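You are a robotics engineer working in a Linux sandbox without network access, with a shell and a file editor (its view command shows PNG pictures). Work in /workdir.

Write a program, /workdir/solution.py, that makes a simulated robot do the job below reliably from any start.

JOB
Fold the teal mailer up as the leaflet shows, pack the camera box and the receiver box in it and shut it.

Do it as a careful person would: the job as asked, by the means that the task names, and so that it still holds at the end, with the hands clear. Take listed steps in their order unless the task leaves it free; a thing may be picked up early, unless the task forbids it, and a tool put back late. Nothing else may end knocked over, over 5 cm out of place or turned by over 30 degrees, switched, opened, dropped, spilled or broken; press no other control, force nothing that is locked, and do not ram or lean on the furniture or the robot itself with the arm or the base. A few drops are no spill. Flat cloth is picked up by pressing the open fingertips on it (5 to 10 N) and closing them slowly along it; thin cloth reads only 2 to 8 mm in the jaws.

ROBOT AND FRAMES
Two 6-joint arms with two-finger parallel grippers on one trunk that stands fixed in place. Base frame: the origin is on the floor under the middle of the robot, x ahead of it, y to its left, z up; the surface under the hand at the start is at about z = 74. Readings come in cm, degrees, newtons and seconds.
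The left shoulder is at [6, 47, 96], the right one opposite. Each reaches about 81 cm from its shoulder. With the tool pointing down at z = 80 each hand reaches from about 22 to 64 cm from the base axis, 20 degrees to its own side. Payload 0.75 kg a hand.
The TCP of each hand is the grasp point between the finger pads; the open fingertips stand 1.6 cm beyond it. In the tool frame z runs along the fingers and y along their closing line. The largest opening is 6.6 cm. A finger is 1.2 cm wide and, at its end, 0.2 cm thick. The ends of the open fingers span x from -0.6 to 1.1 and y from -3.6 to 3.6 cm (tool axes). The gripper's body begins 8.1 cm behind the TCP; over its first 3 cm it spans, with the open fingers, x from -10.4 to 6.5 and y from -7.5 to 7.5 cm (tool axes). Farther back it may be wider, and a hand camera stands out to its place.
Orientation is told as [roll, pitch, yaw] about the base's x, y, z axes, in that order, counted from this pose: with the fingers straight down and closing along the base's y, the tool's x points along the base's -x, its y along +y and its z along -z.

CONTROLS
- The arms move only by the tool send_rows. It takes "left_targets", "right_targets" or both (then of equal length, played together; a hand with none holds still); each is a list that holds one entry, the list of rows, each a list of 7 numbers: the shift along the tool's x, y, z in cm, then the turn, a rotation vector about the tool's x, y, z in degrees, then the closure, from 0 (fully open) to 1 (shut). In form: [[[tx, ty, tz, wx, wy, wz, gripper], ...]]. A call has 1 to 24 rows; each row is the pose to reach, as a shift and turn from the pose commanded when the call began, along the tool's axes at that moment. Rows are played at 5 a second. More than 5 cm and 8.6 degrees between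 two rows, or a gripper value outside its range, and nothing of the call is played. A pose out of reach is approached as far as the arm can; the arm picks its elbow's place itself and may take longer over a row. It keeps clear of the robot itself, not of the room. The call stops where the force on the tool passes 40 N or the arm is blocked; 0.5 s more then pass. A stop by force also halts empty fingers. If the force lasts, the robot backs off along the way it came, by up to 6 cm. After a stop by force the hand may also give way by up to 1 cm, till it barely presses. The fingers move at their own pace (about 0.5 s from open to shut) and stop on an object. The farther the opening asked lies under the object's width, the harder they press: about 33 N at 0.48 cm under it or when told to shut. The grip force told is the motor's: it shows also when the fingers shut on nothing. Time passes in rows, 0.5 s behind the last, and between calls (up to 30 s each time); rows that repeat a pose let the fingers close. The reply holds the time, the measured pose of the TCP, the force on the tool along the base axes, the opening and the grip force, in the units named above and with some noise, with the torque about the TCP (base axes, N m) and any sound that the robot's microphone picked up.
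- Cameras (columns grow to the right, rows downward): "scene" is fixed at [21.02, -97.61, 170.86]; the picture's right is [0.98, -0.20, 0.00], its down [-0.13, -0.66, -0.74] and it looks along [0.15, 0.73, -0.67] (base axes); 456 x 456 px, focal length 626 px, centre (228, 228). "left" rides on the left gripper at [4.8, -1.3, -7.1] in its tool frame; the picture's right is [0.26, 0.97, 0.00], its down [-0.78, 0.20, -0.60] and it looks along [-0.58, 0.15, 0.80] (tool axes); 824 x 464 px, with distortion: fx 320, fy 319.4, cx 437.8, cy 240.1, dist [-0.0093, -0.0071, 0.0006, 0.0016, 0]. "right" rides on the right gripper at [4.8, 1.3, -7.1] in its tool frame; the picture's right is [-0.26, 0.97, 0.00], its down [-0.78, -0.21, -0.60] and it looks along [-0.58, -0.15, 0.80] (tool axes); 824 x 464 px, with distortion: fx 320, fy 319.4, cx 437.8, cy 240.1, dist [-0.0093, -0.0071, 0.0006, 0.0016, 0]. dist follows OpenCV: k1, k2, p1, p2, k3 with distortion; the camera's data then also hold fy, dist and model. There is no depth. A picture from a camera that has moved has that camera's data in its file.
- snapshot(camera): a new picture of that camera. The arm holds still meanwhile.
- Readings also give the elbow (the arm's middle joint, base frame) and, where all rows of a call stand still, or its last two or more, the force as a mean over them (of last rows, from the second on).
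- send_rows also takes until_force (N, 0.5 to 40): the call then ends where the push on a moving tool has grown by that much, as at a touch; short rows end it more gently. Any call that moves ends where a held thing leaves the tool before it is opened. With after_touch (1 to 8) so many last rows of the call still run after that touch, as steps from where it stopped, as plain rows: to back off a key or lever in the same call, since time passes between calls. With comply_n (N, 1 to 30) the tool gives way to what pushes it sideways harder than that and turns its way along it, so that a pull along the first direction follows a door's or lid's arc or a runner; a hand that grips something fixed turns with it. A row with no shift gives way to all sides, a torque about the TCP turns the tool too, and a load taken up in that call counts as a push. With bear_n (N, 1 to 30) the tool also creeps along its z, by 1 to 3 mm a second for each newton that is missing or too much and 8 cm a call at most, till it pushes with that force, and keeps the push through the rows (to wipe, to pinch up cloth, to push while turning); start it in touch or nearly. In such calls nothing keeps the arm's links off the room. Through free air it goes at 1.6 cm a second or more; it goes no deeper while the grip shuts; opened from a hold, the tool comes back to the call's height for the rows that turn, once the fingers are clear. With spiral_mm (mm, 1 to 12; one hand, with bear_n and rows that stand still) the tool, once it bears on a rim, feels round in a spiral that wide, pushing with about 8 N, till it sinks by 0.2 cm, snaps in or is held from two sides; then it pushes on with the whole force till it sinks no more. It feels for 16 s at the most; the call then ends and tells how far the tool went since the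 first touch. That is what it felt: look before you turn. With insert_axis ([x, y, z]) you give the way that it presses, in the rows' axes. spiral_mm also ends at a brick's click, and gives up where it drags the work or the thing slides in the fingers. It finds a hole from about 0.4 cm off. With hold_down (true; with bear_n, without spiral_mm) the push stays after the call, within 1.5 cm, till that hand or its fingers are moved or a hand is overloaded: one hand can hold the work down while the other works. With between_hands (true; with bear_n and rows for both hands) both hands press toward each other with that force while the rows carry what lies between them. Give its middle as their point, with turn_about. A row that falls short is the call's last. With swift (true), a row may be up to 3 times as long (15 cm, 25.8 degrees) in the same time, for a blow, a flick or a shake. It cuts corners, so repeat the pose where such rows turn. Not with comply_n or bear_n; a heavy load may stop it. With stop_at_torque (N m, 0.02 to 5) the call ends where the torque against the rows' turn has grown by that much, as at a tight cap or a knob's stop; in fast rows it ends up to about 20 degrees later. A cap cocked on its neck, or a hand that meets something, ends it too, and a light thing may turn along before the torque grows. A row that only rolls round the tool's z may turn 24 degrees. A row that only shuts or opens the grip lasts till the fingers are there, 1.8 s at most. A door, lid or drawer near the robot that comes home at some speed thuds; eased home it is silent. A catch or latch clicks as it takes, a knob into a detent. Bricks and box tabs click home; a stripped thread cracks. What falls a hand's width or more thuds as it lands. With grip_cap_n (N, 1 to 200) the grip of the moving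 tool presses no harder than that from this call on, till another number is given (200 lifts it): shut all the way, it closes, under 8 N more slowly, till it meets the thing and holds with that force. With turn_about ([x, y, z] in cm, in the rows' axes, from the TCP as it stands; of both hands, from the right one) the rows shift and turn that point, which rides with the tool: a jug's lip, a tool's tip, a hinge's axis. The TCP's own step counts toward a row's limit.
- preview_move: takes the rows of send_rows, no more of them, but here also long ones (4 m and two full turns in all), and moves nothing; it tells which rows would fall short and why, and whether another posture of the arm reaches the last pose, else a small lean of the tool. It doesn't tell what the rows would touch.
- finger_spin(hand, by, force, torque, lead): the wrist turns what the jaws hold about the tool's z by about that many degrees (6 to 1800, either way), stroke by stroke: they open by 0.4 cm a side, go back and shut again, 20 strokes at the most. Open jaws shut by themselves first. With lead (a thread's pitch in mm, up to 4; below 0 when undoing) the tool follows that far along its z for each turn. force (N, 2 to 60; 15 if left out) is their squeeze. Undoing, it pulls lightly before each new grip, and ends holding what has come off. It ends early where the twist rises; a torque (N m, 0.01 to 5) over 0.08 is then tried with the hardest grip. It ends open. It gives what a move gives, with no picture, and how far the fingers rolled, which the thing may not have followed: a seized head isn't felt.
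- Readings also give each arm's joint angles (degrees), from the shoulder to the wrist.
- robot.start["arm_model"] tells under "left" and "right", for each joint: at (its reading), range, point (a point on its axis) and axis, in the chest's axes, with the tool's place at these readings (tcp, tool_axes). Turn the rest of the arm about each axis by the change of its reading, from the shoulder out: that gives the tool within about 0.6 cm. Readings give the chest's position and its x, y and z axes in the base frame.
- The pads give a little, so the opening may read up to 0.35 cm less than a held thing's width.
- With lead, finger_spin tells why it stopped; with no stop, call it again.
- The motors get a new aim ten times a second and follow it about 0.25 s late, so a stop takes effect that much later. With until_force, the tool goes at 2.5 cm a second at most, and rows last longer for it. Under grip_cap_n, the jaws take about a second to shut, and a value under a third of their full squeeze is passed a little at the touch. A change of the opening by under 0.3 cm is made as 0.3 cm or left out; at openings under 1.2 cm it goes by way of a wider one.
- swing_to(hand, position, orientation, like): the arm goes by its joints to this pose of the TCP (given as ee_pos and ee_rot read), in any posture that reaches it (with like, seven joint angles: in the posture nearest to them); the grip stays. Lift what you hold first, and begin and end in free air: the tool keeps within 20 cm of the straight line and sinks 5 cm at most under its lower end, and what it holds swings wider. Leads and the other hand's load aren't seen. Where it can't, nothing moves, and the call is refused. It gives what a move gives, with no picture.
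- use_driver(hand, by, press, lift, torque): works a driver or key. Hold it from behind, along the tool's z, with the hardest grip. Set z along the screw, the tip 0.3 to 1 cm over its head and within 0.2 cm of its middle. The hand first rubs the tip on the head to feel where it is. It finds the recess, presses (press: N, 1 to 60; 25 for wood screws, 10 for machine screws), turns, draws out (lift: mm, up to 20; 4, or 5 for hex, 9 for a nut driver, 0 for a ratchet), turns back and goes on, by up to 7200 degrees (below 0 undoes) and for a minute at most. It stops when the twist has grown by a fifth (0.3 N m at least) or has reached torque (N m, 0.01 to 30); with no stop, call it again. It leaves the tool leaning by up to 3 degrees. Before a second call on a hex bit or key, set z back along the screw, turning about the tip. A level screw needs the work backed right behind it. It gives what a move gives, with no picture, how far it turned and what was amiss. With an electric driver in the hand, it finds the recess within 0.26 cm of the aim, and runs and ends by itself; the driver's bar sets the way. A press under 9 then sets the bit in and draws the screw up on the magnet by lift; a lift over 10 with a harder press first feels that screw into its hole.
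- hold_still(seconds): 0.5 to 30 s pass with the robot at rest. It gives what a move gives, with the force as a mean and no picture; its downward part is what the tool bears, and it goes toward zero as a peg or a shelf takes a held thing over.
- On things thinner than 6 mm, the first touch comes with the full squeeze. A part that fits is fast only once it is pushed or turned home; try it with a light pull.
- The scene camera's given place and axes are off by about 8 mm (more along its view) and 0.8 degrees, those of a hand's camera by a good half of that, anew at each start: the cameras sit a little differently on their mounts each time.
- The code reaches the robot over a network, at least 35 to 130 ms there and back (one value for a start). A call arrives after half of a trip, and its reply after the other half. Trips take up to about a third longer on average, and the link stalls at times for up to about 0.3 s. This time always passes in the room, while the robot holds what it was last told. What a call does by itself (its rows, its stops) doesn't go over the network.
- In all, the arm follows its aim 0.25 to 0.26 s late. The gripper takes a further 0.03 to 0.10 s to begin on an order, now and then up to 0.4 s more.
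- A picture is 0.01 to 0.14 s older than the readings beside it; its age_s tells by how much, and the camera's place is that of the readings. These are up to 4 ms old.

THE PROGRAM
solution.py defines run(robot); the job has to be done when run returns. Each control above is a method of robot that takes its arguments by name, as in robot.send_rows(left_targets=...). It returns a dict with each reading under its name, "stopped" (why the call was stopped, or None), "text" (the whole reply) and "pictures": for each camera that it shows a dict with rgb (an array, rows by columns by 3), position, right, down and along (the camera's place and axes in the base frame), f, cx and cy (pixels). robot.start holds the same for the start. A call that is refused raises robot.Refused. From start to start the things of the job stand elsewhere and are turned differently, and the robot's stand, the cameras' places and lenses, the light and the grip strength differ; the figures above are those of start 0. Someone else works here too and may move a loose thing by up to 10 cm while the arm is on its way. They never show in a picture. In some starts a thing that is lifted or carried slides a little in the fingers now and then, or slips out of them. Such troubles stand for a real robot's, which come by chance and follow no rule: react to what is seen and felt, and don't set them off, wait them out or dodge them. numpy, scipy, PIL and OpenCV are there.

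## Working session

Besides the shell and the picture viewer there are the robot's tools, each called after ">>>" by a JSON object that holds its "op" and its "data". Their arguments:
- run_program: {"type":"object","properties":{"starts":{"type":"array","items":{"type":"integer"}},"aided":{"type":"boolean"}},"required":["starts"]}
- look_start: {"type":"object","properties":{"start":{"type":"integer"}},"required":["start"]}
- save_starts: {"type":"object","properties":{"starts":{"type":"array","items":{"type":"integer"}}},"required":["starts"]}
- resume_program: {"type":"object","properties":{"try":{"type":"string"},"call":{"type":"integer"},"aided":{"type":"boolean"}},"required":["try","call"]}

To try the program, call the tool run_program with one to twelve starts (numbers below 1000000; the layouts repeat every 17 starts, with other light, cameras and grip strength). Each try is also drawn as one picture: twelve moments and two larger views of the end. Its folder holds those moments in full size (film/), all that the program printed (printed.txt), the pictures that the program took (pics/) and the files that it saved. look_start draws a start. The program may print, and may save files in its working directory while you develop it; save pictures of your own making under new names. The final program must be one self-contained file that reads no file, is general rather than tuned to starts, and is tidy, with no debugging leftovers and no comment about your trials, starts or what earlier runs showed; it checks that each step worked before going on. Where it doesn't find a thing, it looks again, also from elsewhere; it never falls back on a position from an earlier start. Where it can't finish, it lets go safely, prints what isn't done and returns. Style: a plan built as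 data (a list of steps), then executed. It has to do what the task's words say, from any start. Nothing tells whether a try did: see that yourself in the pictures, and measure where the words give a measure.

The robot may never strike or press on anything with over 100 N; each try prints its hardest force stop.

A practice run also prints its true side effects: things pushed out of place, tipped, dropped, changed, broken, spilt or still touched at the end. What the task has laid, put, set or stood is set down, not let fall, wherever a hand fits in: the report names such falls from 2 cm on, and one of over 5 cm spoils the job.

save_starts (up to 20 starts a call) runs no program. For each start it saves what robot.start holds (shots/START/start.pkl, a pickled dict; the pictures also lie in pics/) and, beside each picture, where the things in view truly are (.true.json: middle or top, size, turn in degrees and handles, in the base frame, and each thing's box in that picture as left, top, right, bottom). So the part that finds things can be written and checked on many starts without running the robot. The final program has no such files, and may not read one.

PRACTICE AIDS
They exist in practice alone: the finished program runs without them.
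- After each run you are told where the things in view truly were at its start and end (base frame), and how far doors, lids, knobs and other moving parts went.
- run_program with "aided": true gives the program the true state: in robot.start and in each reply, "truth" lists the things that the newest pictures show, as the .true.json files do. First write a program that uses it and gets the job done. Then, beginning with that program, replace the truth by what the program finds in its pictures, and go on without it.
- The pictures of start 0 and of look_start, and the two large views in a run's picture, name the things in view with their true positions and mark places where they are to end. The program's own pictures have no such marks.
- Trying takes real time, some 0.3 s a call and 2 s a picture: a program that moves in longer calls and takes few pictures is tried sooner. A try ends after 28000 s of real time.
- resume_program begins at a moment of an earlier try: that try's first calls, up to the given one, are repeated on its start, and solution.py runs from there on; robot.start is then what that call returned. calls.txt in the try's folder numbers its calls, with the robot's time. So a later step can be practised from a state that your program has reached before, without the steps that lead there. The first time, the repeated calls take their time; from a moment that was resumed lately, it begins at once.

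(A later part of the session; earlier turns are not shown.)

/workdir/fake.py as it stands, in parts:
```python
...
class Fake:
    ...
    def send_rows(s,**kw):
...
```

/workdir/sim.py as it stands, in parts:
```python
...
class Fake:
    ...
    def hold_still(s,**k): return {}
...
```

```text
start 1015: the program ran to its end; ended at 1096 s after 538 calls; force stops 0; side effects: none; picture: runs/116_start1015/film.png
truly, at the start (base frame, cm): teal mailer middle [31.2, -6.6, 74.1], turned -70.0 degrees; camera box middle [39.5, 19.8, 75.0], turned 120.0 degrees; teal mailer inside top [31.6, -6.5, 74.3], turned -70.0 degrees; receiver box middle [31.6, -33.2, 74.9], turned 1.0 degrees; teal mailer right inner wall middle [37.8, -24.9, 74.1], turned to 0.0 degrees (shut 90.0, open 0.0); teal mailer right wall top middle [36.6, -21.7, 74.1], turned to 0.0 degrees (shut 90.0, open 0.0); teal mailer right outer wall middle [35.5, -18.4, 74.1], turned to -0.0 degrees (shut 90.0, open 0.0); teal mailer right front ear middle [27.0, -20.3, 74.1], turned to -0.0 degrees (shut 90.0, open 0.0); teal mailer right back ear middle [43.3, -14.5, 74.1], turned to 0.0 degrees (shut 90.0, open 0.0); teal mailer left outer wall middle [27.0, 5.2, 74.1], turned to -0.0 degrees (shut 90.0, open 0.0); teal mailer left wall top middle [25.9, 8.4, 74.1], turned to 0.0 degrees (shut 90.0, open 0.0); teal mailer left back ear middle [35.5, 7.1, 74.1], turned to 0.0 degrees (shut 90.0, open 0.0); teal mailer left inner wall middle [24.7, 11.7, 74.1], turned to 0.0 degrees (shut 90.0, open 0.0); teal mailer left front ear middle [19.2, 1.3, 74.1], turned to -0.0 degrees (shut 90.0, open 0.0); teal mailer back wall middle [39.5, -3.6, 74.1], turned to -0.0 degrees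 (shut 90.0, open 0.0); teal mailer right lid wing middle [51.2, -10.6, 74.1], turned to 0.0 degrees (shut 90.0, open 0.0)
truly, at the end (base frame, cm): teal mailer right wall top middle [41.3, -9.6, 80.4], turned to 92.9 degrees (shut 90.0, open 0.0); teal mailer left wall top middle [41.2, 8.4, 80.4], turned to 91.2 degrees (shut 90.0, open 0.0); teal mailer right lid wing middle [41.4, -8.9, 77.9], turned to 89.0 degrees (shut 90.0, open 0.0); teal mailer right outer wall middle [41.3, -10.0, 77.3], turned to 89.6 degrees (shut 90.0, open 0.0); teal mailer right inner wall middle [41.3, -9.3, 77.3], turned to 86.5 degrees (shut 90.0, open 0.0); teal mailer left lid wing middle [41.3, 7.7, 77.9], turned to 88.5 degrees (shut 90.0, open 0.0); teal mailer left outer wall middle [41.2, 8.7, 77.3], turned to 89.6 degrees (shut 90.0, open 0.0); teal mailer left inner wall middle [41.2, 8.1, 77.3], turned to 88.7 degrees (shut 90.0, open 0.0); teal mailer lid middle [41.3, -0.6, 80.2], turned to 91.5 degrees (shut 90.0, open 0.0); teal mailer front wall middle [35.5, -0.7, 77.3], turned to 89.3 degrees (shut 90.0, open 0.0); teal mailer tuck flap middle [35.9, -0.6, 77.2], turned to 88.1 degrees (shut 90.0, open 0.0); teal mailer back wall middle [46.8, -0.6, 77.3], turned to 90.9 degrees (shut 90.0, open 0.0)
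truly, parts that move: teal mailer right inner wall turns from 90 (shut) to 0 (open) degrees: 0 at the start, 0 to 107.7 on the way, 86.5 at the end; teal mailer right wall top turns from 90 (shut) to 0 (open) degrees: 0 at the start, -1.4 to 98.9 on the way, 92.9 at the end; teal mailer right outer wall turns from 90 (shut) to 0 (open) degrees: -0 at the start, -13.1 to 90.4 on the way, 89.6 at the end; teal mailer right front ear turns from 90 (shut) to 0 (open) degrees: -0 at the start, -34.5 to 142.3 on the way, 89.5 at the end; teal mailer right back ear turns from 90 (shut) to 0 (open) degrees: 0 at the start, -12.7 to 142.9 on the way, 89.5 at the end; teal mailer left outer wall turns from 90 (shut) to 0 (open) degrees: -0 at the start, -0.8 to 90.5 on the way, 89.6 at the end; teal mailer left wall top turns from 90 (shut) to 0 (open) degrees: 0 at the start, -0.6 to 92.2 on the way, 91.2 at the end; teal mailer left back ear turns from 90 (shut) to 0 (open) degrees: 0 at the start, -76 to 143.8 on the way, 89.5 at the end
The mailer is folded, packed and shut.

start 1016: the program ran to its end; ended at 1063 s after 515 calls; force stops 0; side effects: none; picture: runs/116_start1016/film.png
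truly, at the start (base frame, cm): teal mailer middle [33.6, 6.8, 74.1], turned -89.0 degrees; camera box middle [37.5, 40.2, 75.0], turned 51.0 degrees; teal mailer inside top [34.0, 6.8, 74.3], turned -89.0 degrees; receiver box middle [38.1, -22.8, 74.9], turned 99.0 degrees; teal mailer right outer wall middle [33.8, -5.7, 74.1], turned to -0.0 degrees (shut 90.0, open 0.0); teal mailer right wall top middle [33.9, -9.2, 74.1], turned to 0.0 degrees (shut 90.0, open 0.0); teal mailer right inner wall middle [34.0, -12.6, 74.1], turned to 0.0 degrees (shut 90.0, open 0.0); teal mailer right back ear middle [42.5, -4.5, 74.1], turned to 0.0 degrees (shut 90.0, open 0.0); teal mailer right front ear middle [25.1, -4.8, 74.1], turned to -0.0 degrees (shut 90.0, open 0.0); teal mailer back wall middle [42.4, 7.0, 74.1], turned to -0.0 degrees (shut 90.0, open 0.0); teal mailer right lid wing middle [51.3, -3.4, 74.1], turned to 0.0 degrees (shut 90.0, open 0.0); teal mailer front wall middle [24.8, 6.7, 74.1], turned to 0.0 degrees (shut 90.0, open 0.0); teal mailer lid middle [51.0, 7.1, 74.1], turned to -0.0 degrees (shut 90.0, open 0.0); teal mailer left wall top middle [33.3, 22.8, 74.1], turned to 0.0 degrees (shut 90.0, open 0.0); teal mailer left outer wall middle [33.4, 19.3, 74.1], turned to -0.0 degrees (shut 90.0, open 0.0); teal mailer left inner wall middle [33.3, 26.2, 74.1], turned to 0.0 degrees (shut 90.0, open 0.0)
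truly, at the end (base frame, cm): teal mailer right wall top middle [41.2, -9.2, 80.4], turned to 92.7 degrees (shut 90.0, open 0.0); teal mailer left wall top middle [40.7, 8.8, 80.4], turned to 93.9 degrees (shut 90.0, open 0.0); teal mailer right lid wing middle [41.3, -8.4, 77.9], turned to 89.0 degrees (shut 90.0, open 0.0); teal mailer left lid wing middle [40.9, 8.1, 77.9], turned to 88.1 degrees (shut 90.0, open 0.0); teal mailer left outer wall middle [40.7, 9.2, 77.3], turned to 89.6 degrees (shut 90.0, open 0.0); teal mailer right outer wall middle [41.2, -9.5, 77.3], turned to 89.6 degrees (shut 90.0, open 0.0); teal mailer right inner wall middle [41.2, -8.8, 77.3], turned to 86.6 degrees (shut 90.0, open 0.0); teal mailer left inner wall middle [40.7, 8.5, 77.3], turned to 86.3 degrees (shut 90.0, open 0.0); teal mailer lid middle [41.0, -0.2, 80.2], turned to 91.5 degrees (shut 90.0, open 0.0); teal mailer front wall middle [35.3, -0.3, 77.3], turned to 89.3 degrees (shut 90.0, open 0.0); teal mailer tuck flap middle [35.6, -0.3, 77.2], turned to 88.1 degrees (shut 90.0, open 0.0); teal mailer back wall middle [46.6, 0.0, 77.3], turned to 90.9 degrees (shut 90.0, open 0.0)
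truly, parts that move: teal mailer right outer wall turns from 90 (shut) to 0 (open) degrees: -0 at the start, -14.1 to 90.4 on the way, 89.6 at the end; teal mailer right wall top turns from 90 (shut) to 0 (open) degrees: 0 at the start, -1.6 to 98.7 on the way, 92.7 at the end; teal mailer right inner wall turns from 90 (shut) to 0 (open) degrees: 0 at the start, -0.1 to 108.1 on the way, 86.6 at the end; teal mailer right back ear turns from 90 (shut) to 0 (open) degrees: 0 at the start, -13.8 to 139.9 on the way, 89.5 at the end; teal mailer right front ear turns from 90 (shut) to 0 (open) degrees: -0 at the start, -39 to 141.4 on the way, 89.5 at the end; teal mailer back wall turns from 90 (shut) to 0 (open) degrees: -0 at the start, -0 to 142.7 on the way, 90.9 at the end; teal mailer right lid wing turns from 90 (shut) to 0 (open) degrees: 0 at the start, 0 to 91.6 on the way, 89 at the end; teal mailer front wall turns from 90 (shut) to 0 (open) degrees: 0 at the start, 0 to 151 on the way, 89.3 at the end
The mailer is folded, packed and shut.

start 1017: the program ran to its end; ended at 1066 s after 532 calls; force stops 0; side effects: none; picture: runs/116_start1017/film.png
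truly, at the start (base frame, cm): teal mailer middle [31.6, 2.2, 74.1], turned -128.0 degrees; camera box middle [36.0, 37.3, 75.0], turned 158.0 degrees; teal mailer inside top [31.9, 1.9, 74.3], turned -128.0 degrees; receiver box middle [36.6, -32.0, 74.9], turned -101.0 degrees; teal mailer left front ear middle [31.9, 16.6, 74.1], turned to -0.0 degrees (shut 90.0, open 0.0); teal mailer left outer wall middle [39.3, 12.0, 74.1], turned to -0.0 degrees (shut 90.0, open 0.0); teal mailer left wall top middle [41.5, 14.8, 74.1], turned to 0.0 degrees (shut 90.0, open 0.0); teal mailer front wall middle [24.7, 7.6, 74.1], turned to 0.0 degrees (shut 90.0, open 0.0); teal mailer left inner wall middle [43.6, 17.5, 74.1], turned to 0.0 degrees (shut 90.0, open 0.0); teal mailer left back ear middle [45.5, 5.9, 74.1], turned to 0.0 degrees (shut 90.0, open 0.0); teal mailer right back ear middle [31.4, -12.2, 74.1], turned to 0.0 degrees (shut 90.0, open 0.0); teal mailer back wall middle [38.6, -3.2, 74.1], turned to -0.0 degrees (shut 90.0, open 0.0); teal mailer right lid wing middle [38.9, -16.9, 74.1], turned to 0.0 degrees (shut 90.0, open 0.0); teal mailer right outer wall middle [23.9, -7.7, 74.1], turned to -0.0 degrees (shut 90.0, open 0.0); teal mailer right wall top middle [21.8, -10.4, 74.1], turned to 0.0 degrees (shut 90.0, open 0.0); teal mailer right front ear middle [17.7, -1.5, 74.1], turned to -0.0 degrees (shut 90.0, open 0.0)
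truly, at the end (base frame, cm): teal mailer left wall top middle [40.4, 8.8, 80.4], turned to 92.8 degrees (shut 90.0, open 0.0); teal mailer right wall top middle [40.9, -9.2, 80.4], turned to 93.4 degrees (shut 90.0, open 0.0); teal mailer left lid wing middle [40.6, 8.0, 77.9], turned to 88.9 degrees (shut 90.0, open 0.0); teal mailer left outer wall middle [40.4, 9.1, 77.3], turned to 89.6 degrees (shut 90.0, open 0.0); teal mailer right lid wing middle [41.0, -8.5, 77.9], turned to 89.0 degrees (shut 90.0, open 0.0); teal mailer right outer wall middle [40.9, -9.6, 77.3], turned to 89.6 degrees (shut 90.0, open 0.0); teal mailer left inner wall middle [40.4, 8.4, 77.3], turned to 86.6 degrees (shut 90.0, open 0.0); teal mailer right inner wall middle [40.9, -8.9, 77.3], turned to 85.9 degrees (shut 90.0, open 0.0); teal mailer lid middle [40.7, -0.2, 80.2], turned to 91.5 degrees (shut 90.0, open 0.0); teal mailer front wall middle [35.0, -0.4, 77.3], turned to 89.3 degrees (shut 90.0, open 0.0); teal mailer tuck flap middle [35.3, -0.4, 77.2], turned to 88.1 degrees (shut 90.0, open 0.0); teal mailer back wall middle [46.3, -0.1, 77.3], turned to 90.9 degrees (shut 90.0, open 0.0)
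truly, parts that move: teal mailer left front ear turns from 90 (shut) to 0 (open) degrees: -0 at the start, -46.5 to 144.1 on the way, 89.5 at the end; teal mailer left outer wall turns from 90 (shut) to 0 (open) degrees: -0 at the start, -0.5 to 91.8 on the way, 89.6 at the end; teal mailer left wall top turns from 90 (shut) to 0 (open) degrees: 0 at the start, -0.6 to 94.3 on the way, 92.8 at the end; teal mailer front wall turns from 90 (shut) to 0 (open) degrees: 0 at the start, 0 to 150.6 on the way, 89.3 at the end; teal mailer left inner wall turns from 90 (shut) to 0 (open) degrees: 0 at the start, 0 to 110 on the way, 86.6 at the end; teal mailer left back ear turns from 90 (shut) to 0 (open) degrees: 0 at the start, -76.5 to 146.3 on the way, 89.5 at the end; teal mailer right back ear turns from 90 (shut) to 0 (open) degrees: 0 at the start, -13.9 to 142.5 on the way, 89.5 at the end; teal mailer back wall turns from 90 (shut) to 0 (open) degrees: -0 at the start, -0 to 142.9 on the way, 90.9 at the end
The mailer is folded, packed and shut.

start 1018: the program ran to its end; ended at 1073 s after 519 calls; force stops 0; side effects: none; picture: runs/116_start1018/film.png
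truly, at the start (base frame, cm): teal mailer middle [32.2, 5.6, 74.1], turned -97.0 degrees; camera box middle [37.2, 39.4, 75.0], turned -154.0 degrees; teal mailer inside top [32.6, 5.5, 74.3], turned -97.0 degrees; receiver box middle [29.9, -22.4, 74.9], turned -36.0 degrees; teal mailer left wall top middle [34.1, 21.5, 74.1], turned to 0.0 degrees (shut 90.0, open 0.0); teal mailer left outer wall middle [33.7, 18.0, 74.1], turned to -0.0 degrees (shut 90.0, open 0.0); teal mailer left inner wall middle [34.5, 24.9, 74.1], turned to 0.0 degrees (shut 90.0, open 0.0); teal mailer right outer wall middle [30.8, -6.8, 74.1], turned to -0.0 degrees (shut 90.0, open 0.0); teal mailer left back ear middle [42.2, 16.0, 74.1], turned to 0.0 degrees (shut 90.0, open 0.0); teal mailer right wall top middle [30.4, -10.3, 74.1], turned to 0.0 degrees (shut 90.0, open 0.0); teal mailer right back ear middle [39.5, -6.8, 74.1], turned to 0.0 degrees (shut 90.0, open 0.0); teal mailer right inner wall middle [30.0, -13.7, 74.1], turned to 0.0 degrees (shut 90.0, open 0.0); teal mailer left front ear middle [24.9, 18.0, 74.1], turned to -0.0 degrees (shut 90.0, open 0.0); teal mailer right front ear middle [22.3, -4.8, 74.1], turned to -0.0 degrees (shut 90.0, open 0.0); teal mailer back wall middle [41.0, 4.6, 74.1], turned to -0.0 degrees (shut 90.0, open 0.0); teal mailer right lid wing middle [48.4, -6.9, 74.1], turned to 0.0 degrees (shut 90.0, open 0.0)
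truly, at the end (base frame, cm): teal mailer left wall top middle [39.4, 8.4, 80.4], turned to 92.8 degrees (shut 90.0, open 0.0); teal mailer right wall top middle [40.0, -9.6, 80.4], turned to 93.5 degrees (shut 90.0, open 0.0); teal mailer left lid wing middle [39.5, 7.7, 77.9], turned to 88.8 degrees (shut 90.0, open 0.0); teal mailer right lid wing middle [40.0, -8.8, 77.9], turned to 89.0 degrees (shut 90.0, open 0.0); teal mailer left outer wall middle [39.4, 8.8, 77.3], turned to 89.6 degrees (shut 90.0, open 0.0); teal mailer right outer wall middle [40.0, -9.9, 77.3], turned to 89.6 degrees (shut 90.0, open 0.0); teal mailer left inner wall middle [39.4, 8.1, 77.3], turned to 86.7 degrees (shut 90.0, open 0.0); teal mailer right inner wall middle [40.0, -9.2, 77.3], turned to 85.9 degrees (shut 90.0, open 0.0); teal mailer lid middle [39.7, -0.6, 80.2], turned to 91.3 degrees (shut 90.0, open 0.0); teal mailer front wall middle [34.0, -0.8, 77.3], turned to 89.3 degrees (shut 90.0, open 0.0); teal mailer tuck flap middle [34.3, -0.7, 77.2], turned to 88.3 degrees (shut 90.0, open 0.0); teal mailer back wall middle [45.3, -0.4, 77.3], turned to 91.1 degrees (shut 90.0, open 0.0)
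truly, parts that move: teal mailer left wall top turns from 90 (shut) to 0 (open) degrees: 0 at the start, -1.5 to 94.2 on the way, 92.8 at the end; teal mailer left outer wall turns from 90 (shut) to 0 (open) degrees: -0 at the start, -0.3 to 91 on the way, 89.6 at the end; teal mailer left inner wall turns from 90 (shut) to 0 (open) degrees: 0 at the start, 0 to 109.6 on the way, 86.7 at the end; teal mailer right outer wall turns from 90 (shut) to 0 (open) degrees: -0 at the start, -14.5 to 90.4 on the way, 89.6 at the end; teal mailer left back ear turns from 90 (shut) to 0 (open) degrees: 0 at the start, -76.9 to 142.1 on the way, 89.5 at the end; teal mailer right wall top turns from 90 (shut) to 0 (open) degrees: 0 at the start, -1.2 to 98.5 on the way, 93.5 at the end; teal mailer right back ear turns from 90 (shut) to 0 (open) degrees: 0 at the start, -13.5 to 146.4 on the way, 89.5 at the end; teal mailer right inner wall turns from 90 (shut) to 0 (open) degrees: 0 at the start, -0.5 to 108.7 on the way, 85.9 at the end
The mailer is folded, packed and shut.

start 1019: the program ran to its end; ended at 1067 s after 509 calls; force stops 0; side effects: none; picture: runs/116_start1019/film.png
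truly, at the start (base frame, cm): teal mailer middle [29.1, 5.7, 74.1], turned -94.0 degrees; camera box middle [31.6, 38.6, 75.0], turned -93.0 degrees; teal mailer inside top [29.5, 5.7, 74.3], turned -94.0 degrees; receiver box middle [29.5, -24.1, 74.9], turned -87.0 degrees; teal mailer right back ear middle [36.9, -6.4, 74.1], turned to 0.0 degrees (shut 90.0, open 0.0); teal mailer right outer wall middle [28.2, -6.8, 74.1], turned to -0.0 degrees (shut 90.0, open 0.0); teal mailer right wall top middle [27.9, -10.3, 74.1], turned to 0.0 degrees (shut 90.0, open 0.0); teal mailer right lid wing middle [45.8, -6.0, 74.1], turned to 0.0 degrees (shut 90.0, open 0.0); teal mailer back wall middle [37.9, 5.1, 74.1], turned to -0.0 degrees (shut 90.0, open 0.0); teal mailer right inner wall middle [27.7, -13.7, 74.1], turned to 0.0 degrees (shut 90.0, open 0.0); teal mailer lid middle [46.5, 4.5, 74.1], turned to -0.0 degrees (shut 90.0, open 0.0); teal mailer right front ear middle [19.6, -5.2, 74.1], turned to -0.0 degrees (shut 90.0, open 0.0); teal mailer front wall middle [20.3, 6.3, 74.1], turned to 0.0 degrees (shut 90.0, open 0.0); teal mailer tuck flap middle [54.7, 3.9, 74.1], turned to -0.0 degrees (shut 90.0, open 0.0); teal mailer left back ear middle [38.5, 16.6, 74.1], turned to 0.0 degrees (shut 90.0, open 0.0); teal mailer left lid wing middle [47.2, 15.0, 74.1], turned to 0.0 degrees (shut 90.0, open 0.0)
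truly, at the end (base frame, cm): teal mailer right wall top middle [41.3, -9.3, 80.4], turned to 93.3 degrees (shut 90.0, open 0.0); teal mailer left wall top middle [40.3, 8.7, 80.4], turned to 93.1 degrees (shut 90.0, open 0.0); teal mailer right lid wing middle [41.4, -8.5, 77.9], turned to 89.0 degrees (shut 90.0, open 0.0); teal mailer right outer wall middle [41.4, -9.6, 77.3], turned to 89.6 degrees (shut 90.0, open 0.0); teal mailer right inner wall middle [41.3, -8.9, 77.3], turned to 86.0 degrees (shut 90.0, open 0.0); teal mailer left lid wing middle [40.5, 8.0, 77.9], turned to 88.8 degrees (shut 90.0, open 0.0); teal mailer left outer wall middle [40.3, 9.1, 77.3], turned to 89.6 degrees (shut 90.0, open 0.0); teal mailer left inner wall middle [40.3, 8.4, 77.3], turned to 86.4 degrees (shut 90.0, open 0.0); teal mailer lid middle [40.9, -0.3, 80.2], turned to 91.5 degrees (shut 90.0, open 0.0); teal mailer front wall middle [35.1, -0.6, 77.3], turned to 89.3 degrees (shut 90.0, open 0.0); teal mailer tuck flap middle [35.5, -0.6, 77.2], turned to 88.1 degrees (shut 90.0, open 0.0); teal mailer back wall middle [46.4, 0.0, 77.3], turned to 90.9 degrees (shut 90.0, open 0.0)
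truly, parts that move: teal mailer right back ear turns from 90 (shut) to 0 (open) degrees: 0 at the start, -12.1 to 144.4 on the way, 89.5 at the end; teal mailer right outer wall turns from 90 (shut) to 0 (open) degrees: -0 at the start, -12.3 to 90.4 on the way, 89.6 at the end; teal mailer right wall top turns from 90 (shut) to 0 (open) degrees: 0 at the start, -0.6 to 98.1 on the way, 93.3 at the end; teal mailer right lid wing turns from 90 (shut) to 0 (open) degrees: 0 at the start, 0 to 92.2 on the way, 89 at the end; teal mailer back wall turns from 90 (shut) to 0 (open) degrees: -0 at the start, -0 to 141.9 on the way, 90.9 at the end; teal mailer right inner wall turns from 90 (shut) to 0 (open) degrees: 0 at the start, 0 to 108 on the way, 86 at the end; teal mailer lid turns from 90 (shut) to 0 (open) degrees: -0 at the start, -0.3 to 91.5 on the way, 91.5 at the end; teal mailer right front ear turns from 90 (shut) to 0 (open) degrees: -0 at the start, -30.4 to 142.1 on the way, 89.5 at the end
The mailer is folded, packed and shut.

start 1020: the program ran to its end; ended at 1062 s after 533 calls; force stops 0; side effects: none; picture: runs/116_start1020/film.png
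truly, at the start (base frame, cm): teal mailer middle [32.1, -4.9, 74.1], turned -106.0 degrees; camera box middle [30.8, 27.0, 75.0], turned -41.0 degrees; teal mailer inside top [32.5, -5.0, 74.3], turned -106.0 degrees; receiver box middle [35.9, -34.8, 74.9], turned 179.0 degrees; teal mailer right back ear middle [37.3, -18.3, 74.1], turned to 0.0 degrees (shut 90.0, open 0.0); teal mailer right lid wing middle [46.0, -19.8, 74.1], turned to 0.0 degrees (shut 90.0, open 0.0); teal mailer right outer wall middle [28.6, -16.9, 74.1], turned to -0.0 degrees (shut 90.0, open 0.0); teal mailer right wall top middle [27.7, -20.2, 74.1], turned to 0.0 degrees (shut 90.0, open 0.0); teal mailer right inner wall middle [26.7, -23.5, 74.1], turned to 0.0 degrees (shut 90.0, open 0.0); teal mailer back wall middle [40.6, -7.3, 74.1], turned to -0.0 degrees (shut 90.0, open 0.0); teal mailer lid middle [48.9, -9.7, 74.1], turned to -0.0 degrees (shut 90.0, open 0.0); teal mailer right front ear middle [20.6, -13.5, 74.1], turned to -0.0 degrees (shut 90.0, open 0.0); teal mailer left front ear middle [27.0, 8.6, 74.1], turned to -0.0 degrees (shut 90.0, open 0.0); teal mailer left outer wall middle [35.6, 7.1, 74.1], turned to -0.0 degrees (shut 90.0, open 0.0); teal mailer tuck flap middle [56.8, -12.0, 74.1], turned to -0.0 degrees (shut 90.0, open 0.0); teal mailer left wall top middle [36.6, 10.5, 74.1], turned to 0.0 degrees (shut 90.0, open 0.0)
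truly, at the end (base frame, cm): teal mailer right wall top middle [40.6, -9.6, 80.4], turned to 93.4 degrees (shut 90.0, open 0.0); teal mailer left wall top middle [40.2, 8.4, 80.4], turned to 93.4 degrees (shut 90.0, open 0.0); teal mailer right lid wing middle [40.7, -8.8, 77.9], turned to 89.0 degrees (shut 90.0, open 0.0); teal mailer right outer wall middle [40.6, -9.9, 77.3], turned to 89.6 degrees (shut 90.0, open 0.0); teal mailer right inner wall middle [40.6, -9.2, 77.3], turned to 86.0 degrees (shut 90.0, open 0.0); teal mailer left lid wing middle [40.4, 7.7, 77.9], turned to 88.7 degrees (shut 90.0, open 0.0); teal mailer left outer wall middle [40.2, 8.8, 77.3], turned to 89.6 degrees (shut 90.0, open 0.0); teal mailer left inner wall middle [40.2, 8.1, 77.3], turned to 86.3 degrees (shut 90.0, open 0.0); teal mailer lid middle [40.5, -0.6, 80.2], turned to 91.5 degrees (shut 90.0, open 0.0); teal mailer front wall middle [34.7, -0.7, 77.3], turned to 89.3 degrees (shut 90.0, open 0.0); teal mailer tuck flap middle [35.1, -0.7, 77.2], turned to 88.1 degrees (shut 90.0, open 0.0); teal mailer back wall middle [46.0, -0.5, 77.3], turned to 90.9 degrees (shut 90.0, open 0.0)
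truly, parts that move: teal mailer right back ear turns from 90 (shut) to 0 (open) degrees: 0 at the start, -13.1 to 145.1 on the way, 89.5 at the end; teal mailer right lid wing turns from 90 (shut) to 0 (open) degrees: 0 at the start, -0.3 to 91.7 on the way, 89 at the end; teal mailer right outer wall turns from 90 (shut) to 0 (open) degrees: -0 at the start, -14.3 to 90.4 on the way, 89.6 at the end; teal mailer right wall top turns from 90 (shut) to 0 (open) degrees: 0 at the start, -0.5 to 99.5 on the way, 93.4 at the end; teal mailer right inner wall turns from 90 (shut) to 0 (open) degrees: 0 at the start, -0.2 to 109 on the way, 86 at the end; teal mailer back wall turns from 90 (shut) to 0 (open) degrees: -0 at the start, -0 to 142.3 on the way, 90.9 at the end; teal mailer lid turns from 90 (shut) to 0 (open) degrees: -0 at the start, -0.5 to 91.5 on the way, 91.5 at the end; teal mailer right front ear turns from 90 (shut) to 0 (open) degrees: -0 at the start, -38.8 to 142 on the way, 89.5 at the end
The mailer is folded, packed and shut.

start 1021: the program ran to its end; ended at 1117 s after 539 calls; force stops 0; side effects: none; picture: runs/116_start1021/film.png
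truly, at the start (base frame, cm): teal mailer middle [30.7, -8.3, 74.1], turned -118.0 degrees; camera box middle [30.4, 28.9, 75.0], turned -140.0 degrees; teal mailer inside top [31.0, -8.5, 74.3], turned -118.0 degrees; receiver box middle [34.0, -37.2, 74.9], turned 47.0 degrees; teal mailer right lid wing middle [41.3, -25.7, 74.1], turned to 0.0 degrees (shut 90.0, open 0.0); teal mailer right back ear middle [33.1, -22.5, 74.1], turned to 0.0 degrees (shut 90.0, open 0.0); teal mailer right wall top middle [23.3, -22.5, 74.1], turned to 0.0 degrees (shut 90.0, open 0.0); teal mailer right inner wall middle [21.7, -25.5, 74.1], turned to 0.0 degrees (shut 90.0, open 0.0); teal mailer right outer wall middle [24.9, -19.4, 74.1], turned to -0.0 degrees (shut 90.0, open 0.0); teal mailer left front ear middle [28.3, 5.9, 74.1], turned to -0.0 degrees (shut 90.0, open 0.0); teal mailer lid middle [46.2, -16.4, 74.1], turned to -0.0 degrees (shut 90.0, open 0.0); teal mailer left outer wall middle [36.5, 2.8, 74.1], turned to -0.0 degrees (shut 90.0, open 0.0); teal mailer back wall middle [38.5, -12.4, 74.1], turned to -0.0 degrees (shut 90.0, open 0.0); teal mailer front wall middle [22.9, -4.2, 74.1], turned to 0.0 degrees (shut 90.0, open 0.0); teal mailer left wall top middle [38.1, 5.9, 74.1], turned to 0.0 degrees (shut 90.0, open 0.0); teal mailer left inner wall middle [39.7, 8.9, 74.1], turned to 0.0 degrees (shut 90.0, open 0.0)
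truly, at the end (base frame, cm): teal mailer right wall top middle [40.6, -9.2, 80.4], turned to 92.8 degrees (shut 90.0, open 0.0); teal mailer left wall top middle [39.9, 8.8, 80.4], turned to 92.8 degrees (shut 90.0, open 0.0); teal mailer right lid wing middle [40.7, -8.5, 77.9], turned to 89.0 degrees (shut 90.0, open 0.0); teal mailer right outer wall middle [40.7, -9.6, 77.3], turned to 89.6 degrees (shut 90.0, open 0.0); teal mailer right inner wall middle [40.6, -8.9, 77.3], turned to 86.6 degrees (shut 90.0, open 0.0); teal mailer left lid wing middle [40.1, 8.0, 77.9], turned to 89.0 degrees (shut 90.0, open 0.0); teal mailer left outer wall middle [39.9, 9.1, 77.3], turned to 89.6 degrees (shut 90.0, open 0.0); teal mailer left inner wall middle [39.9, 8.4, 77.3], turned to 86.6 degrees (shut 90.0, open 0.0); teal mailer lid middle [40.3, -0.2, 80.2], turned to 91.5 degrees (shut 90.0, open 0.0); teal mailer front wall middle [34.6, -0.5, 77.3], turned to 89.2 degrees (shut 90.0, open 0.0); teal mailer tuck flap middle [34.9, -0.4, 77.2], turned to 88.1 degrees (shut 90.0, open 0.0); teal mailer back wall middle [45.9, 0.0, 77.3], turned to 90.9 degrees (shut 90.0, open 0.0)
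truly, parts that move: teal mailer right lid wing turns from 90 (shut) to 0 (open) degrees: 0 at the start, -0.4 to 90.5 on the way, 89 at the end; teal mailer right back ear turns from 90 (shut) to 0 (open) degrees: 0 at the start, -8.6 to 143.2 on the way, 89.5 at the end; teal mailer right wall top turns from 90 (shut) to 0 (open) degrees: 0 at the start, -1.5 to 98.5 on the way, 92.8 at the end; teal mailer right inner wall turns from 90 (shut) to 0 (open) degrees: 0 at the start, 0 to 109 on the way, 86.6 at the end; teal mailer right outer wall turns from 90 (shut) to 0 (open) degrees: -0 at the start, -11.3 to 90.4 on the way, 89.6 at the end; teal mailer left front ear turns from 90 (shut) to 0 (open) degrees: -0 at the start, -44.9 to 142.7 on the way, 89.5 at the end; teal mailer lid turns from 90 (shut) to 0 (open) degrees: -0 at the start, -0.2 to 91.5 on the way, 91.5 at the end; teal mailer left outer wall turns from 90 (shut) to 0 (open) degrees: -0 at the start, -0.8 to 90.5 on the way, 89.6 at the end
The mailer is folded, packed and shut.

start 1022: the program ran to its end; ended at 346 s after 197 calls; force stops 1, the hardest at 40 N; side effects: none; picture: runs/116_start1022/film.png
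truly, at the start (base frame, cm): teal mailer middle [29.5, -1.4, 74.1], turned -60.0 degrees; camera box middle [29.9, 28.6, 75.0], turned 31.0 degrees; teal mailer inside top [29.9, -1.2, 74.3], turned -60.0 degrees; receiver box middle [27.3, -28.2, 74.9], turned 94.0 degrees; teal mailer right outer wall middle [35.7, -12.3, 74.1], turned to -0.0 degrees (shut 90.0, open 0.0); teal mailer right wall top middle [37.4, -15.3, 74.1], turned to 0.0 degrees (shut 90.0, open 0.0); teal mailer right front ear middle [27.7, -15.7, 74.1], turned to -0.0 degrees (shut 90.0, open 0.0); teal mailer right inner wall middle [39.1, -18.3, 74.1], turned to 0.0 degrees (shut 90.0, open 0.0); teal mailer right back ear middle [42.7, -7.1, 74.1], turned to 0.0 degrees (shut 90.0, open 0.0); teal mailer front wall middle [21.9, -5.8, 74.1], turned to 0.0 degrees (shut 90.0, open 0.0); teal mailer left outer wall middle [23.3, 9.4, 74.1], turned to -0.0 degrees (shut 90.0, open 0.0); teal mailer back wall middle [37.2, 2.9, 74.1], turned to -0.0 degrees (shut 90.0, open 0.0); teal mailer left back ear middle [31.3, 12.8, 74.1], turned to 0.0 degrees (shut 90.0, open 0.0); teal mailer left wall top middle [21.6, 12.4, 74.1], turned to 0.0 degrees (shut 90.0, open 0.0); teal mailer left inner wall middle [19.9, 15.4, 74.1], turned to 0.0 degrees (shut 90.0, open 0.0); teal mailer left front ear middle [16.3, 4.2, 74.1], turned to -0.0 degrees (shut 90.0, open 0.0)
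truly, at the end (base frame, cm): teal mailer middle [34.9, 1.3, 79.5], turned -87.0 degrees; camera box middle [35.5, 43.2, 75.0], turned 2.0 degrees; teal mailer inside top [35.2, 1.3, 79.2], turned -87.0 degrees; teal mailer right front ear middle [32.7, -10.3, 87.7], turned to 1.1 degrees (shut 90.0, open 0.0); teal mailer front wall middle [32.0, 1.1, 87.8], turned to 0.1 degrees (shut 90.0, open 0.0); teal mailer left front ear middle [31.5, 12.6, 87.7], turned to -0.1 degrees (shut 90.0, open 0.0); teal mailer right outer wall middle [35.6, -11.2, 79.5], turned to 1.3 degrees (shut 90.0, open 0.0); teal mailer left outer wall middle [34.3, 13.8, 79.5], turned to 0.4 degrees (shut 90.0, open 0.0); teal mailer left wall top middle [34.1, 17.3, 79.5], turned to 0.4 degrees (shut 90.0, open 0.0); teal mailer left inner wall middle [34.0, 20.7, 79.6], turned to -0.0 degrees (shut 90.0, open 0.0); teal mailer right wall top middle [35.9, -14.7, 79.6], turned to -0.3 degrees (shut 90.0, open 0.0); teal mailer left back ear middle [39.2, 13.0, 74.4], turned to 4.5 degrees (shut 90.0, open 0.0); teal mailer left lid wing middle [48.0, 12.5, 74.2], turned to 0.1 degrees (shut 90.0, open 0.0); teal mailer right back ear middle [40.4, -9.9, 74.2], turned to 0.3 degrees (shut 90.0, open 0.0); teal mailer right inner wall middle [36.1, -18.1, 79.6], turned to 0.3 degrees (shut 90.0, open 0.0); teal mailer back wall middle [39.9, 1.6, 74.2], turned to 70.7 degrees (shut 90.0, open 0.0)
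truly, parts that move: teal mailer right outer wall turns from 90 (shut) to 0 (open) degrees: -0 at the start, -14.4 to 2.3 on the way, 1.3 at the end; teal mailer right wall top turns from 90 (shut) to 0 (open) degrees: 0 at the start, -0.5 to 4.1 on the way, -0.3 at the end; teal mailer right front ear turns from 90 (shut) to 0 (open) degrees: -0 at the start, -0 to 1.4 on the way, 1.1 at the end; teal mailer right inner wall turns from 90 (shut) to 0 (open) degrees: 0 at the start, 0 to 6.5 on the way, 0.3 at the end; teal mailer right back ear turns from 90 (shut) to 0 (open) degrees: 0 at the start, -13.3 to 0.3 on the way, 0.3 at the end; teal mailer front wall turns from 90 (shut) to 0 (open) degrees: 0 at the start, 0 to 0.1 on the way, 0.1 at the end; teal mailer left outer wall turns from 90 (shut) to 0 (open) degrees: -0 at the start, -0.2 to 3.8 on the way, 0.4 at the end; teal mailer back wall turns from 90 (shut) to 0 (open) degrees: -0 at the start, -0 to 142.4 on the way, 70.7 at the end
Trouble at 'fold the back wall up': a move was cut short: stopped in row 1 (right hand): the force on the tool passed its limit at 40 N (the readings are from after the stop); the commanded pose is now the measured one.
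Trouble at 'fold the back wall up': the fingers missed the card.
Trouble at 'fold the back wall up': the fingers missed the card.
Not done: fold the back wall up; slide the mailer out; fold the front wall up; slide the mailer back; fold the left ears in; fold the right ears in; roll the left wall over its ears; roll the right wall over its ears; set the tray square; pack the camera box; pack the receiver box; look at the tray; fold the lid's wings in; fold the tuck flap in and shut the lid.

start 1023: the program ran to its end; ended at 1098 s after 512 calls; force stops 0; side effects: none; picture: runs/116_start1023/film.png
truly, at the start (base frame, cm): teal mailer middle [38.7, -10.4, 74.1], turned -121.0 degrees; camera box middle [36.6, 28.0, 75.0], turned -107.0 degrees; teal mailer inside top [39.0, -10.6, 74.3], turned -121.0 degrees; receiver box middle [42.5, -36.4, 74.9], turned 89.0 degrees; teal mailer left front ear middle [37.2, 3.9, 74.1], turned to -0.0 degrees (shut 90.0, open 0.0); teal mailer left inner wall middle [48.7, 6.2, 74.1], turned to 0.0 degrees (shut 90.0, open 0.0); teal mailer left wall top middle [46.9, 3.3, 74.1], turned to 0.0 degrees (shut 90.0, open 0.0); teal mailer left outer wall middle [45.1, 0.3, 74.1], turned to -0.0 degrees (shut 90.0, open 0.0); teal mailer front wall middle [31.1, -5.9, 74.1], turned to 0.0 degrees (shut 90.0, open 0.0); teal mailer left back ear middle [52.0, -5.0, 74.1], turned to 0.0 degrees (shut 90.0, open 0.0); teal mailer right outer wall middle [32.2, -21.1, 74.1], turned to -0.0 degrees (shut 90.0, open 0.0); teal mailer right back ear middle [40.2, -24.7, 74.1], turned to 0.0 degrees (shut 90.0, open 0.0); teal mailer right wall top middle [30.4, -24.1, 74.1], turned to 0.0 degrees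 (shut 90.0, open 0.0); teal mailer right inner wall middle [28.7, -27.0, 74.1], turned to 0.0 degrees (shut 90.0, open 0.0); teal mailer right front ear middle [25.3, -15.8, 74.1], turned to -0.0 degrees (shut 90.0, open 0.0); teal mailer back wall middle [46.2, -14.9, 74.1], turned to -0.0 degrees (shut 90.0, open 0.0)
truly, at the end (base frame, cm): teal mailer right wall top middle [40.2, -9.5, 80.4], turned to 93.0 degrees (shut 90.0, open 0.0); teal mailer left wall top middle [39.8, 8.5, 80.4], turned to 93.1 degrees (shut 90.0, open 0.0); teal mailer right lid wing middle [40.3, -8.7, 77.9], turned to 89.0 degrees (shut 90.0, open 0.0); teal mailer right outer wall middle [40.2, -9.8, 77.3], turned to 89.6 degrees (shut 90.0, open 0.0); teal mailer left lid wing middle [39.9, 7.8, 77.9], turned to 88.8 degrees (shut 90.0, open 0.0); teal mailer left outer wall middle [39.8, 8.9, 77.3], turned to 89.6 degrees (shut 90.0, open 0.0); teal mailer right inner wall middle [40.2, -9.1, 77.3], turned to 86.3 degrees (shut 90.0, open 0.0); teal mailer left inner wall middle [39.8, 8.1, 77.3], turned to 86.5 degrees (shut 90.0, open 0.0); teal mailer lid middle [40.0, -0.5, 80.2], turned to 91.5 degrees (shut 90.0, open 0.0); teal mailer front wall middle [34.3, -0.6, 77.3], turned to 89.3 degrees (shut 90.0, open 0.0); teal mailer tuck flap middle [34.6, -0.6, 77.2], turned to 88.1 degrees (shut 90.0, open 0.0); teal mailer back wall middle [45.6, -0.4, 77.3], turned to 90.9 degrees (shut 90.0, open 0.0)
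truly, parts that move: teal mailer left front ear turns from 90 (shut) to 0 (open) degrees: -0 at the start, -47.5 to 141.2 on the way, 89.5 at the end; teal mailer left inner wall turns from 90 (shut) to 0 (open) degrees: 0 at the start, -0.1 to 109 on the way, 86.5 at the end; teal mailer left wall top turns from 90 (shut) to 0 (open) degrees: 0 at the start, -1.6 to 94.3 on the way, 93.1 at the end; teal mailer left outer wall turns from 90 (shut) to 0 (open) degrees: -0 at the start, -0.9 to 91.2 on the way, 89.6 at the end; teal mailer front wall turns from 90 (shut) to 0 (open) degrees: 0 at the start, 0 to 150.5 on the way, 89.3 at the end; teal mailer left back ear turns from 90 (shut) to 0 (open) degrees: 0 at the start, -75.9 to 142.7 on the way, 89.5 at the end; teal mailer right outer wall turns from 90 (shut) to 0 (open) degrees: -0 at the start, -14.3 to 90.4 on the way, 89.6 at the end; teal mailer right back ear turns from 90 (shut) to 0 (open) degrees: 0 at the start, -14 to 142.1 on the way, 89.5 at the end
The mailer is folded, packed and shut.
```

View /workdir/runs/116_start1022/film.png

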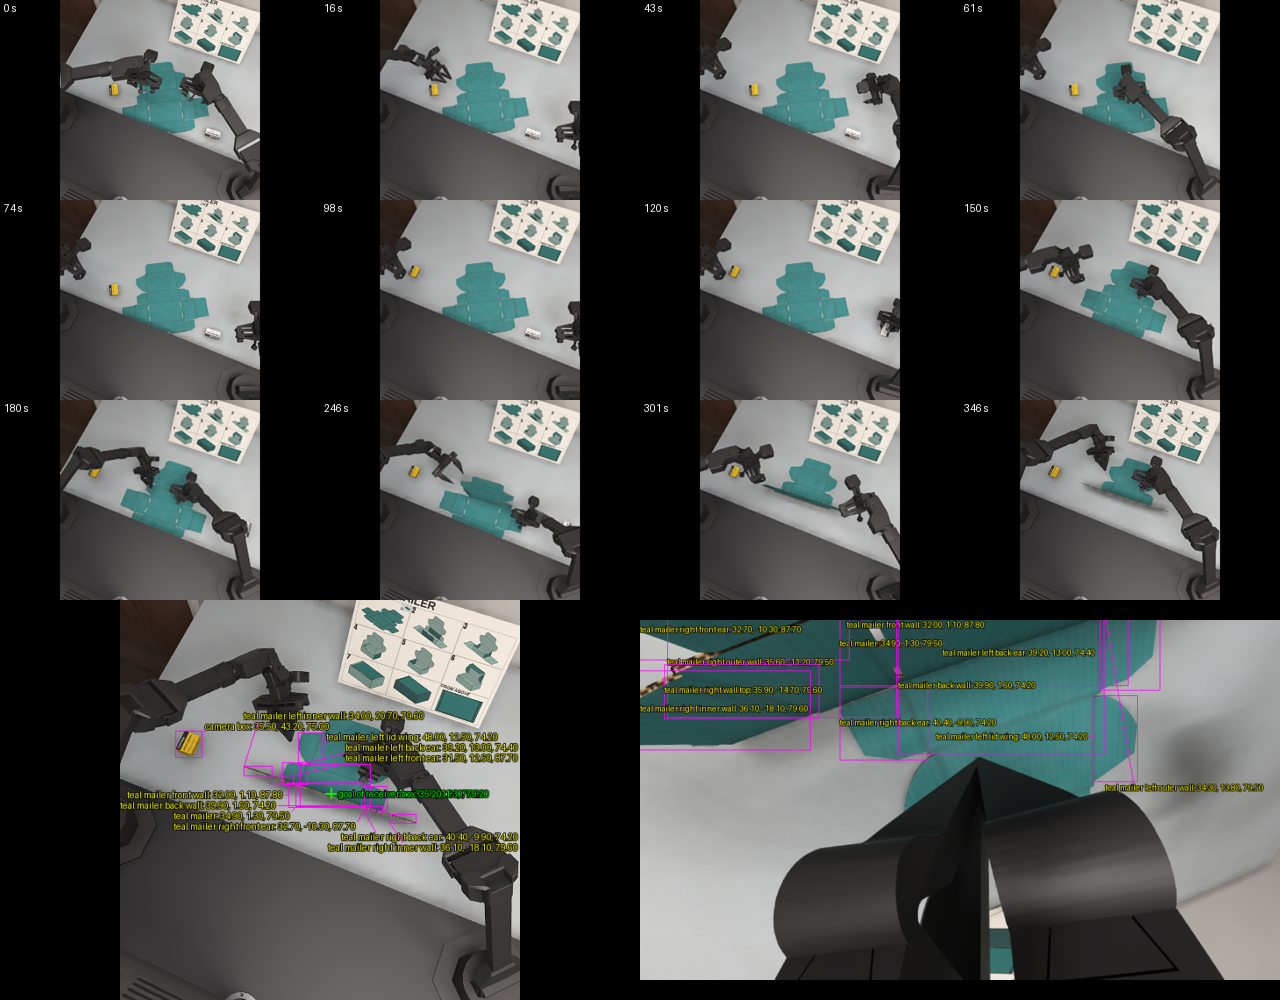

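```bash
cd /workdir && ls runs/116_start1022 runs/116_start1022/film; sed -n 95,150p runs/116_start1022/calls.txt | cut -c1-260
```

```text
runs/116_start1022:
calls.txt
film
film.png
pics
printed.txt
solution.py

runs/116_start1022/film:
00_0s.png
01_16s.png
02_43s.png
03_61s.png
04_74s.png
05_98s.png
06_120s.png
07_150s.png
08_180s.png
09_246s.png
10_301s.png
11_346s.png
95 147.6 s snapshot
96 147.7 s snapshot
97 150.5 s send_rows
98 151.8 s send_rows
99 152.6 s send_rows
100 153.4 s send_rows
101 154.2 s send_rows
102 155.9 s send_rows
103 158.3 s send_rows
104 159.7 s send_rows
105 160.4 s send_rows
106 161.2 s send_rows
107 162.0 s send_rows
108 163.5 s send_rows
109 165.7 s send_rows
110 169.1 s send_rows
111 170.5 s send_rows
112 173.0 s send_rows
113 175.8 s send_rows
114 177.3 s send_rows
115 180.1 s send_rows
116 182.1 s send_rows
117 183.8 s send_rows
118 185.2 s send_rows
119 186.0 s send_rows
120 186.7 s send_rows
121 188.3 s send_rows
122 193.7 s send_rows
123 199.0 s send_rows
124 202.2 s send_rows
125 232.8 s hold_still
126 238.0 s send_rows
127 238.8 s send_rows
128 240.0 s send_rows
129 241.7 s send_rows
130 243.6 s send_rows
131 244.4 s swing_to
132 245.6 s send_rows
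133 247.2 s send_rows
134 249.2 s send_rows
135 249.9 s swing_to
136 253.7 s send_rows
137 254.7 s hold_still
138 254.8 s snapshot
139 254.9 s snapshot
140 255.1 s snapshot
141 258.2 s send_rows
142 259.5 s send_rows
143 260.3 s send_rows
144 261.0 s send_rows
145 261.8 s send_rows
146 263.6 s send_rows
147 265.9 s send_rows
148 267.3 s send_rows
149 268.1 s send_rows
150 268.8 s send_rows
```

```bash
cd /workdir && cat dev_solution.py; cat harness.py; cat > solution.py <<'EOF'
def show(r, tag):
    print(tag, r["clock"], "R", r["right_ee_pos"], r["right_ee_rot"], "F", r["right_force"], r["right_torque"], r["right_joint angles"], "L", r["left_ee_pos"], r["left_force"], r.get("stopped"))
def run(robot):
    show(robot.start, "start")
    for k in range(3):
        show(robot.hold_still(seconds=0.5), "still")
    for k in range(3):
        show(robot.send_rows(left_targets=[[[0,0,0,0,0,0,1]]*2]), "rows")
EOF
```

```text
import sys; sys.path.insert(0,'/workdir')
from harness import *
@guarded
def run(robot):
    j=begin(robot); steps(j)
import pickle,sys,os,time,warnings,traceback
warnings.simplefilter('ignore')
import work
from work import *
np.set_printoptions(precision=2,suppress=True,linewidth=200)
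Top=[c for c in vars(work).values() if isinstance(c,type) and issubclass(c,Worker)][-1]
JOINT_RANGE = np.array([[-175, 175], [-104, 70], [2, 178], [-175, 175], [-105, 126], [-175, 175]])
def out(*a):
    with open('out.txt','a') as f: print(*a,file=f)
SH={'left outer wall':'Lo','left wall top':'Lt','left inner wall':'Li','right outer wall':'Ro','right wall top':'Rt','right inner wall':'Ri','left front ear':'LFe','right front ear':'RFe','left back ear':'LBe','right back ear':'RBe','front wall':'F','back wall':'B','lid':'Lid','tuck flap':'T','left lid wing':'Lw','right lid wing':'Rw'}
KEY={'F':'front','B':'back','Lid':'lid','T':'tuck'}
for p,s in (('L',1),('R',-1)): KEY.update({p+k:(n,s) for k,n in dict(o='outer',t='top',i='inner',Fe='front ear',Be='back ear',w='wing').items()})
SHORT={v:k for k,v in KEY.items()}
KNOWN={'stops so far','stopped','text','clock','chest position','chest axes','truth','pictures'}|{h+'_'+k for h in ('left','right') for k in ('ee_pos','ee_rot','force','mean force','torque','gripper_width','finger_force','joint angles','elbow')}
class Proxy:
    def __init__(s,r): s.r=r; s.start=r.start; s.Refused=r.Refused; s.n=0; s.A={}; s.m=None; s.things={}; s.fresh=set(); s.see(r.start); s.job=None
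    def see(s,r):
        s.clock=r.get('clock',getattr(s,'clock',0)); s.fresh=set()
        for t in r.get('truth',[]):
            if t['name']=='teal mailer': s.m=t
            elif 'now' in t: s.A[SH[t['name'][12:]]]=t['now']; s.fresh.add(SH[t['name'][12:]])
            else:
                o=s.things.get(t['name']); s.things[t['name']]=t
                if o and 'centre' in t and np.linalg.norm(np.subtract(t['centre'],o['centre']))>1 and 'box' in t['name']: out('   moved',s.n,t['name'],t['centre'],t.get('yaw'),t.get('tilt'))
        if s.m:
            M=Mailer((*s.m['centre'][:2],s.m['yaw']+90)); T={SH[t['name'][12:]]:t for t in r.get('truth',[]) if 'now' in t}
            for w,e,C in (('B',1,('Lid','LBe','RBe')),('F',-1,('LFe','RFe'))):
                E=[]
                for c in C:
                    if w in s.fresh or c not in T or (E and 'Lid' in T and w=='B'): continue
                    p=M.from_base(T[c]['centre']); a=T[c]['now']
                    own=np.degrees(np.arctan2(5.5*sin(a),6.3+5.5*cos(a)) if c=='Lid' else np.arctan2(2.47*sin(a),3.06))
                    E.append(np.degrees(np.arctan2(p[2]-.15,e*p[0]-5.65))-own)
                if E and abs(np.mean(E)-s.A.get(w,0))>2.5 and s.m['tilt']<1: s.A[w]=round(float(np.mean(E)),1)
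    def __getattr__(s,k):
        def f(**kw):
            r=getattr(s.r,k)(**kw); s.n+=1; s.see(r)
            if k!="preview_move":
              for kk,v in r.items():
                if kk not in KNOWN and 'allow a turn' not in kk and v: out('   NOTE',s.n,kk,':',str(v)[:100])
            if r.get('stopped'): out('   STOP',s.n,r['stopped'])
            if k=='send_rows' and s.job:
                with open('log.pkl','ab') as f: pickle.dump(dict(n=s.n,clock=s.clock,A=dict(s.A),m=s.m,arms={a.name:(a.aim,a.slack,a.trim,a.push,np.delete(r[a.name+'_joint angles'],2),r[a.name+'_force'],a.name+'_targets' in kw) for a in s.job.arms.values()}),f)
            return r
        return f
class Dev(Top):
    last={}
    def note(s,tag,side=None,tip=None):
        p=s.robot; t=''
        if side:
            a=s.arms[side]; r=s.body.reply; M=vec(1,side,1); tip=TIP if tip is None else tip
            t='%s tip%s e%s F%s w%.2f/%.0f'%(a.name[0],np.round(s.tip_at(side,tip),1),np.round(M*(s.mailer.axes.T@(a.at()-a.aimed().point)),1),np.round(M*(s.mailer.axes.T@r[a.name+'_force'])).astype(int),r[a.name+'_gripper_width'],r[a.name+'_finger_force'])
        now={k:round(v) for k,v in p.A.items()}
        if p.m: now['M']=(*p.m['centre'],p.m['yaw']+90,p.m['tilt'])
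        out(p.n,tag,t,' '.join('%s=%s'%(k,str(v).replace(' ','')) for k,v in now.items() if v!=s.last.get(k,0))); s.last=now
    def truth(s):
        """aided: take the mailer's state from the truth"""
        p=s.robot
        if p.m is None: return
        new=vec(*p.m['centre'][:2],p.m['yaw']+90)
        if not hasattr(s,'dtruth'): s.dtruth=s.mailer.place-new
        if np.abs((new+s.dtruth-s.mailer.place)/[1,1,5]).max()>.12: s.mailer.place=new+s.dtruth
        for k,v in p.A.items(): s.mailer.folds[KEY[k]]=v
    def look(s,*sides,**k):
        before=Mailer(s.mailer.place,s.mailer.folds); t=time.process_time(); n=super().look(*sides,**k); p=s.robot
        pickle.dump(dict(mailer=before,k=k,A=dict(p.A),m=p.m,views=[(v.rgb.astype(np.uint8),v.lens,v.distortion,v.origin,v.axes) for v in s.views]),open('look_%d.pkl'%p.n,'wb'))
        tr='' if not p.m else np.round(s.mailer.place-vec(*p.m['centre'][:2],p.m['yaw']+90),1)
        out(p.n,'look',np.round(s.mailer.place,1),'d',tr,'n',n,'s',np.round([stray_share(v,s.mailer) for v in s.views],2),' '.join('%s=%.0f/%.0f'%(SHORT[k],v,p.A.get(SHORT[k],-99)) for k,v in s.mailer.folds.items() if v),'%.1fs'%(time.process_time()-t))
        return n
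    def mark(s,name):
        s.views=None
        p=s.robot; s.robot=s.body.robot=None
        pickle.dump((s.__dict__,p.n,p.A,p.m,p.things),open('mark_%s.pkl'%name,'wb')); s.robot=s.body.robot=p
        out('MARK',name,'call',p.n,'t=%.0f'%p.clock,' '.join('%s=%.0f'%(k,p.A[k]) for k in SH.values() if abs(p.A.get(k,0))>=1.5))
def begin(robot,mark=None):
    p=Proxy(robot)
    if mark and (robot.start.get('clock',0)>1 or type(robot).__name__=='Fake'):
        run,name=mark.split(':'); j=Dev.__new__(Dev)
        j.__dict__,p.n,p.A,p.m,p.things=pickle.load(open('/workdir/runs/%s/mark_%s.pkl'%(run,name),'rb'))
        j.__dict__.setdefault('gains',dict(left=1,right=1,scene=1)); j.__dict__.setdefault('clicks_before',{}); j.__dict__['carried']=set(j.__dict__.get('carried',())); j.body.__dict__.setdefault('clicks',0); j.robot=j.body.robot=p; j.resumed=True; j.body.take(j.body.reply)
    else: j=Dev(p); j.resumed=False
    p.job=j
    if type(robot).__name__=='Fake': robot.attach(j)
    return j
def guarded(f):
    def run(robot):
        try: f(robot)
        except Exception as e:
            if type(robot).__name__=='Fake': raise
            out('EXC',repr(e)[:300],[(x.name,x.lineno) for x in traceback.extract_tb(e.__traceback__)][1:])
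    return run
def readlog(f):
    L=[]
    with open(f,'rb') as h:
        while True:
            try: L.append(pickle.load(h))
            except EOFError: return L
def steps(j,first=0,last=99):
    work.print=lambda *a: out('RETRY',*a)
    for i,st in list(enumerate(PLAN))[first:last+1]:
        out('##',i,st.what)
        if not j.carry_out(st): out('EXC gave up'); return
        j.mark('s%d'%i)
```

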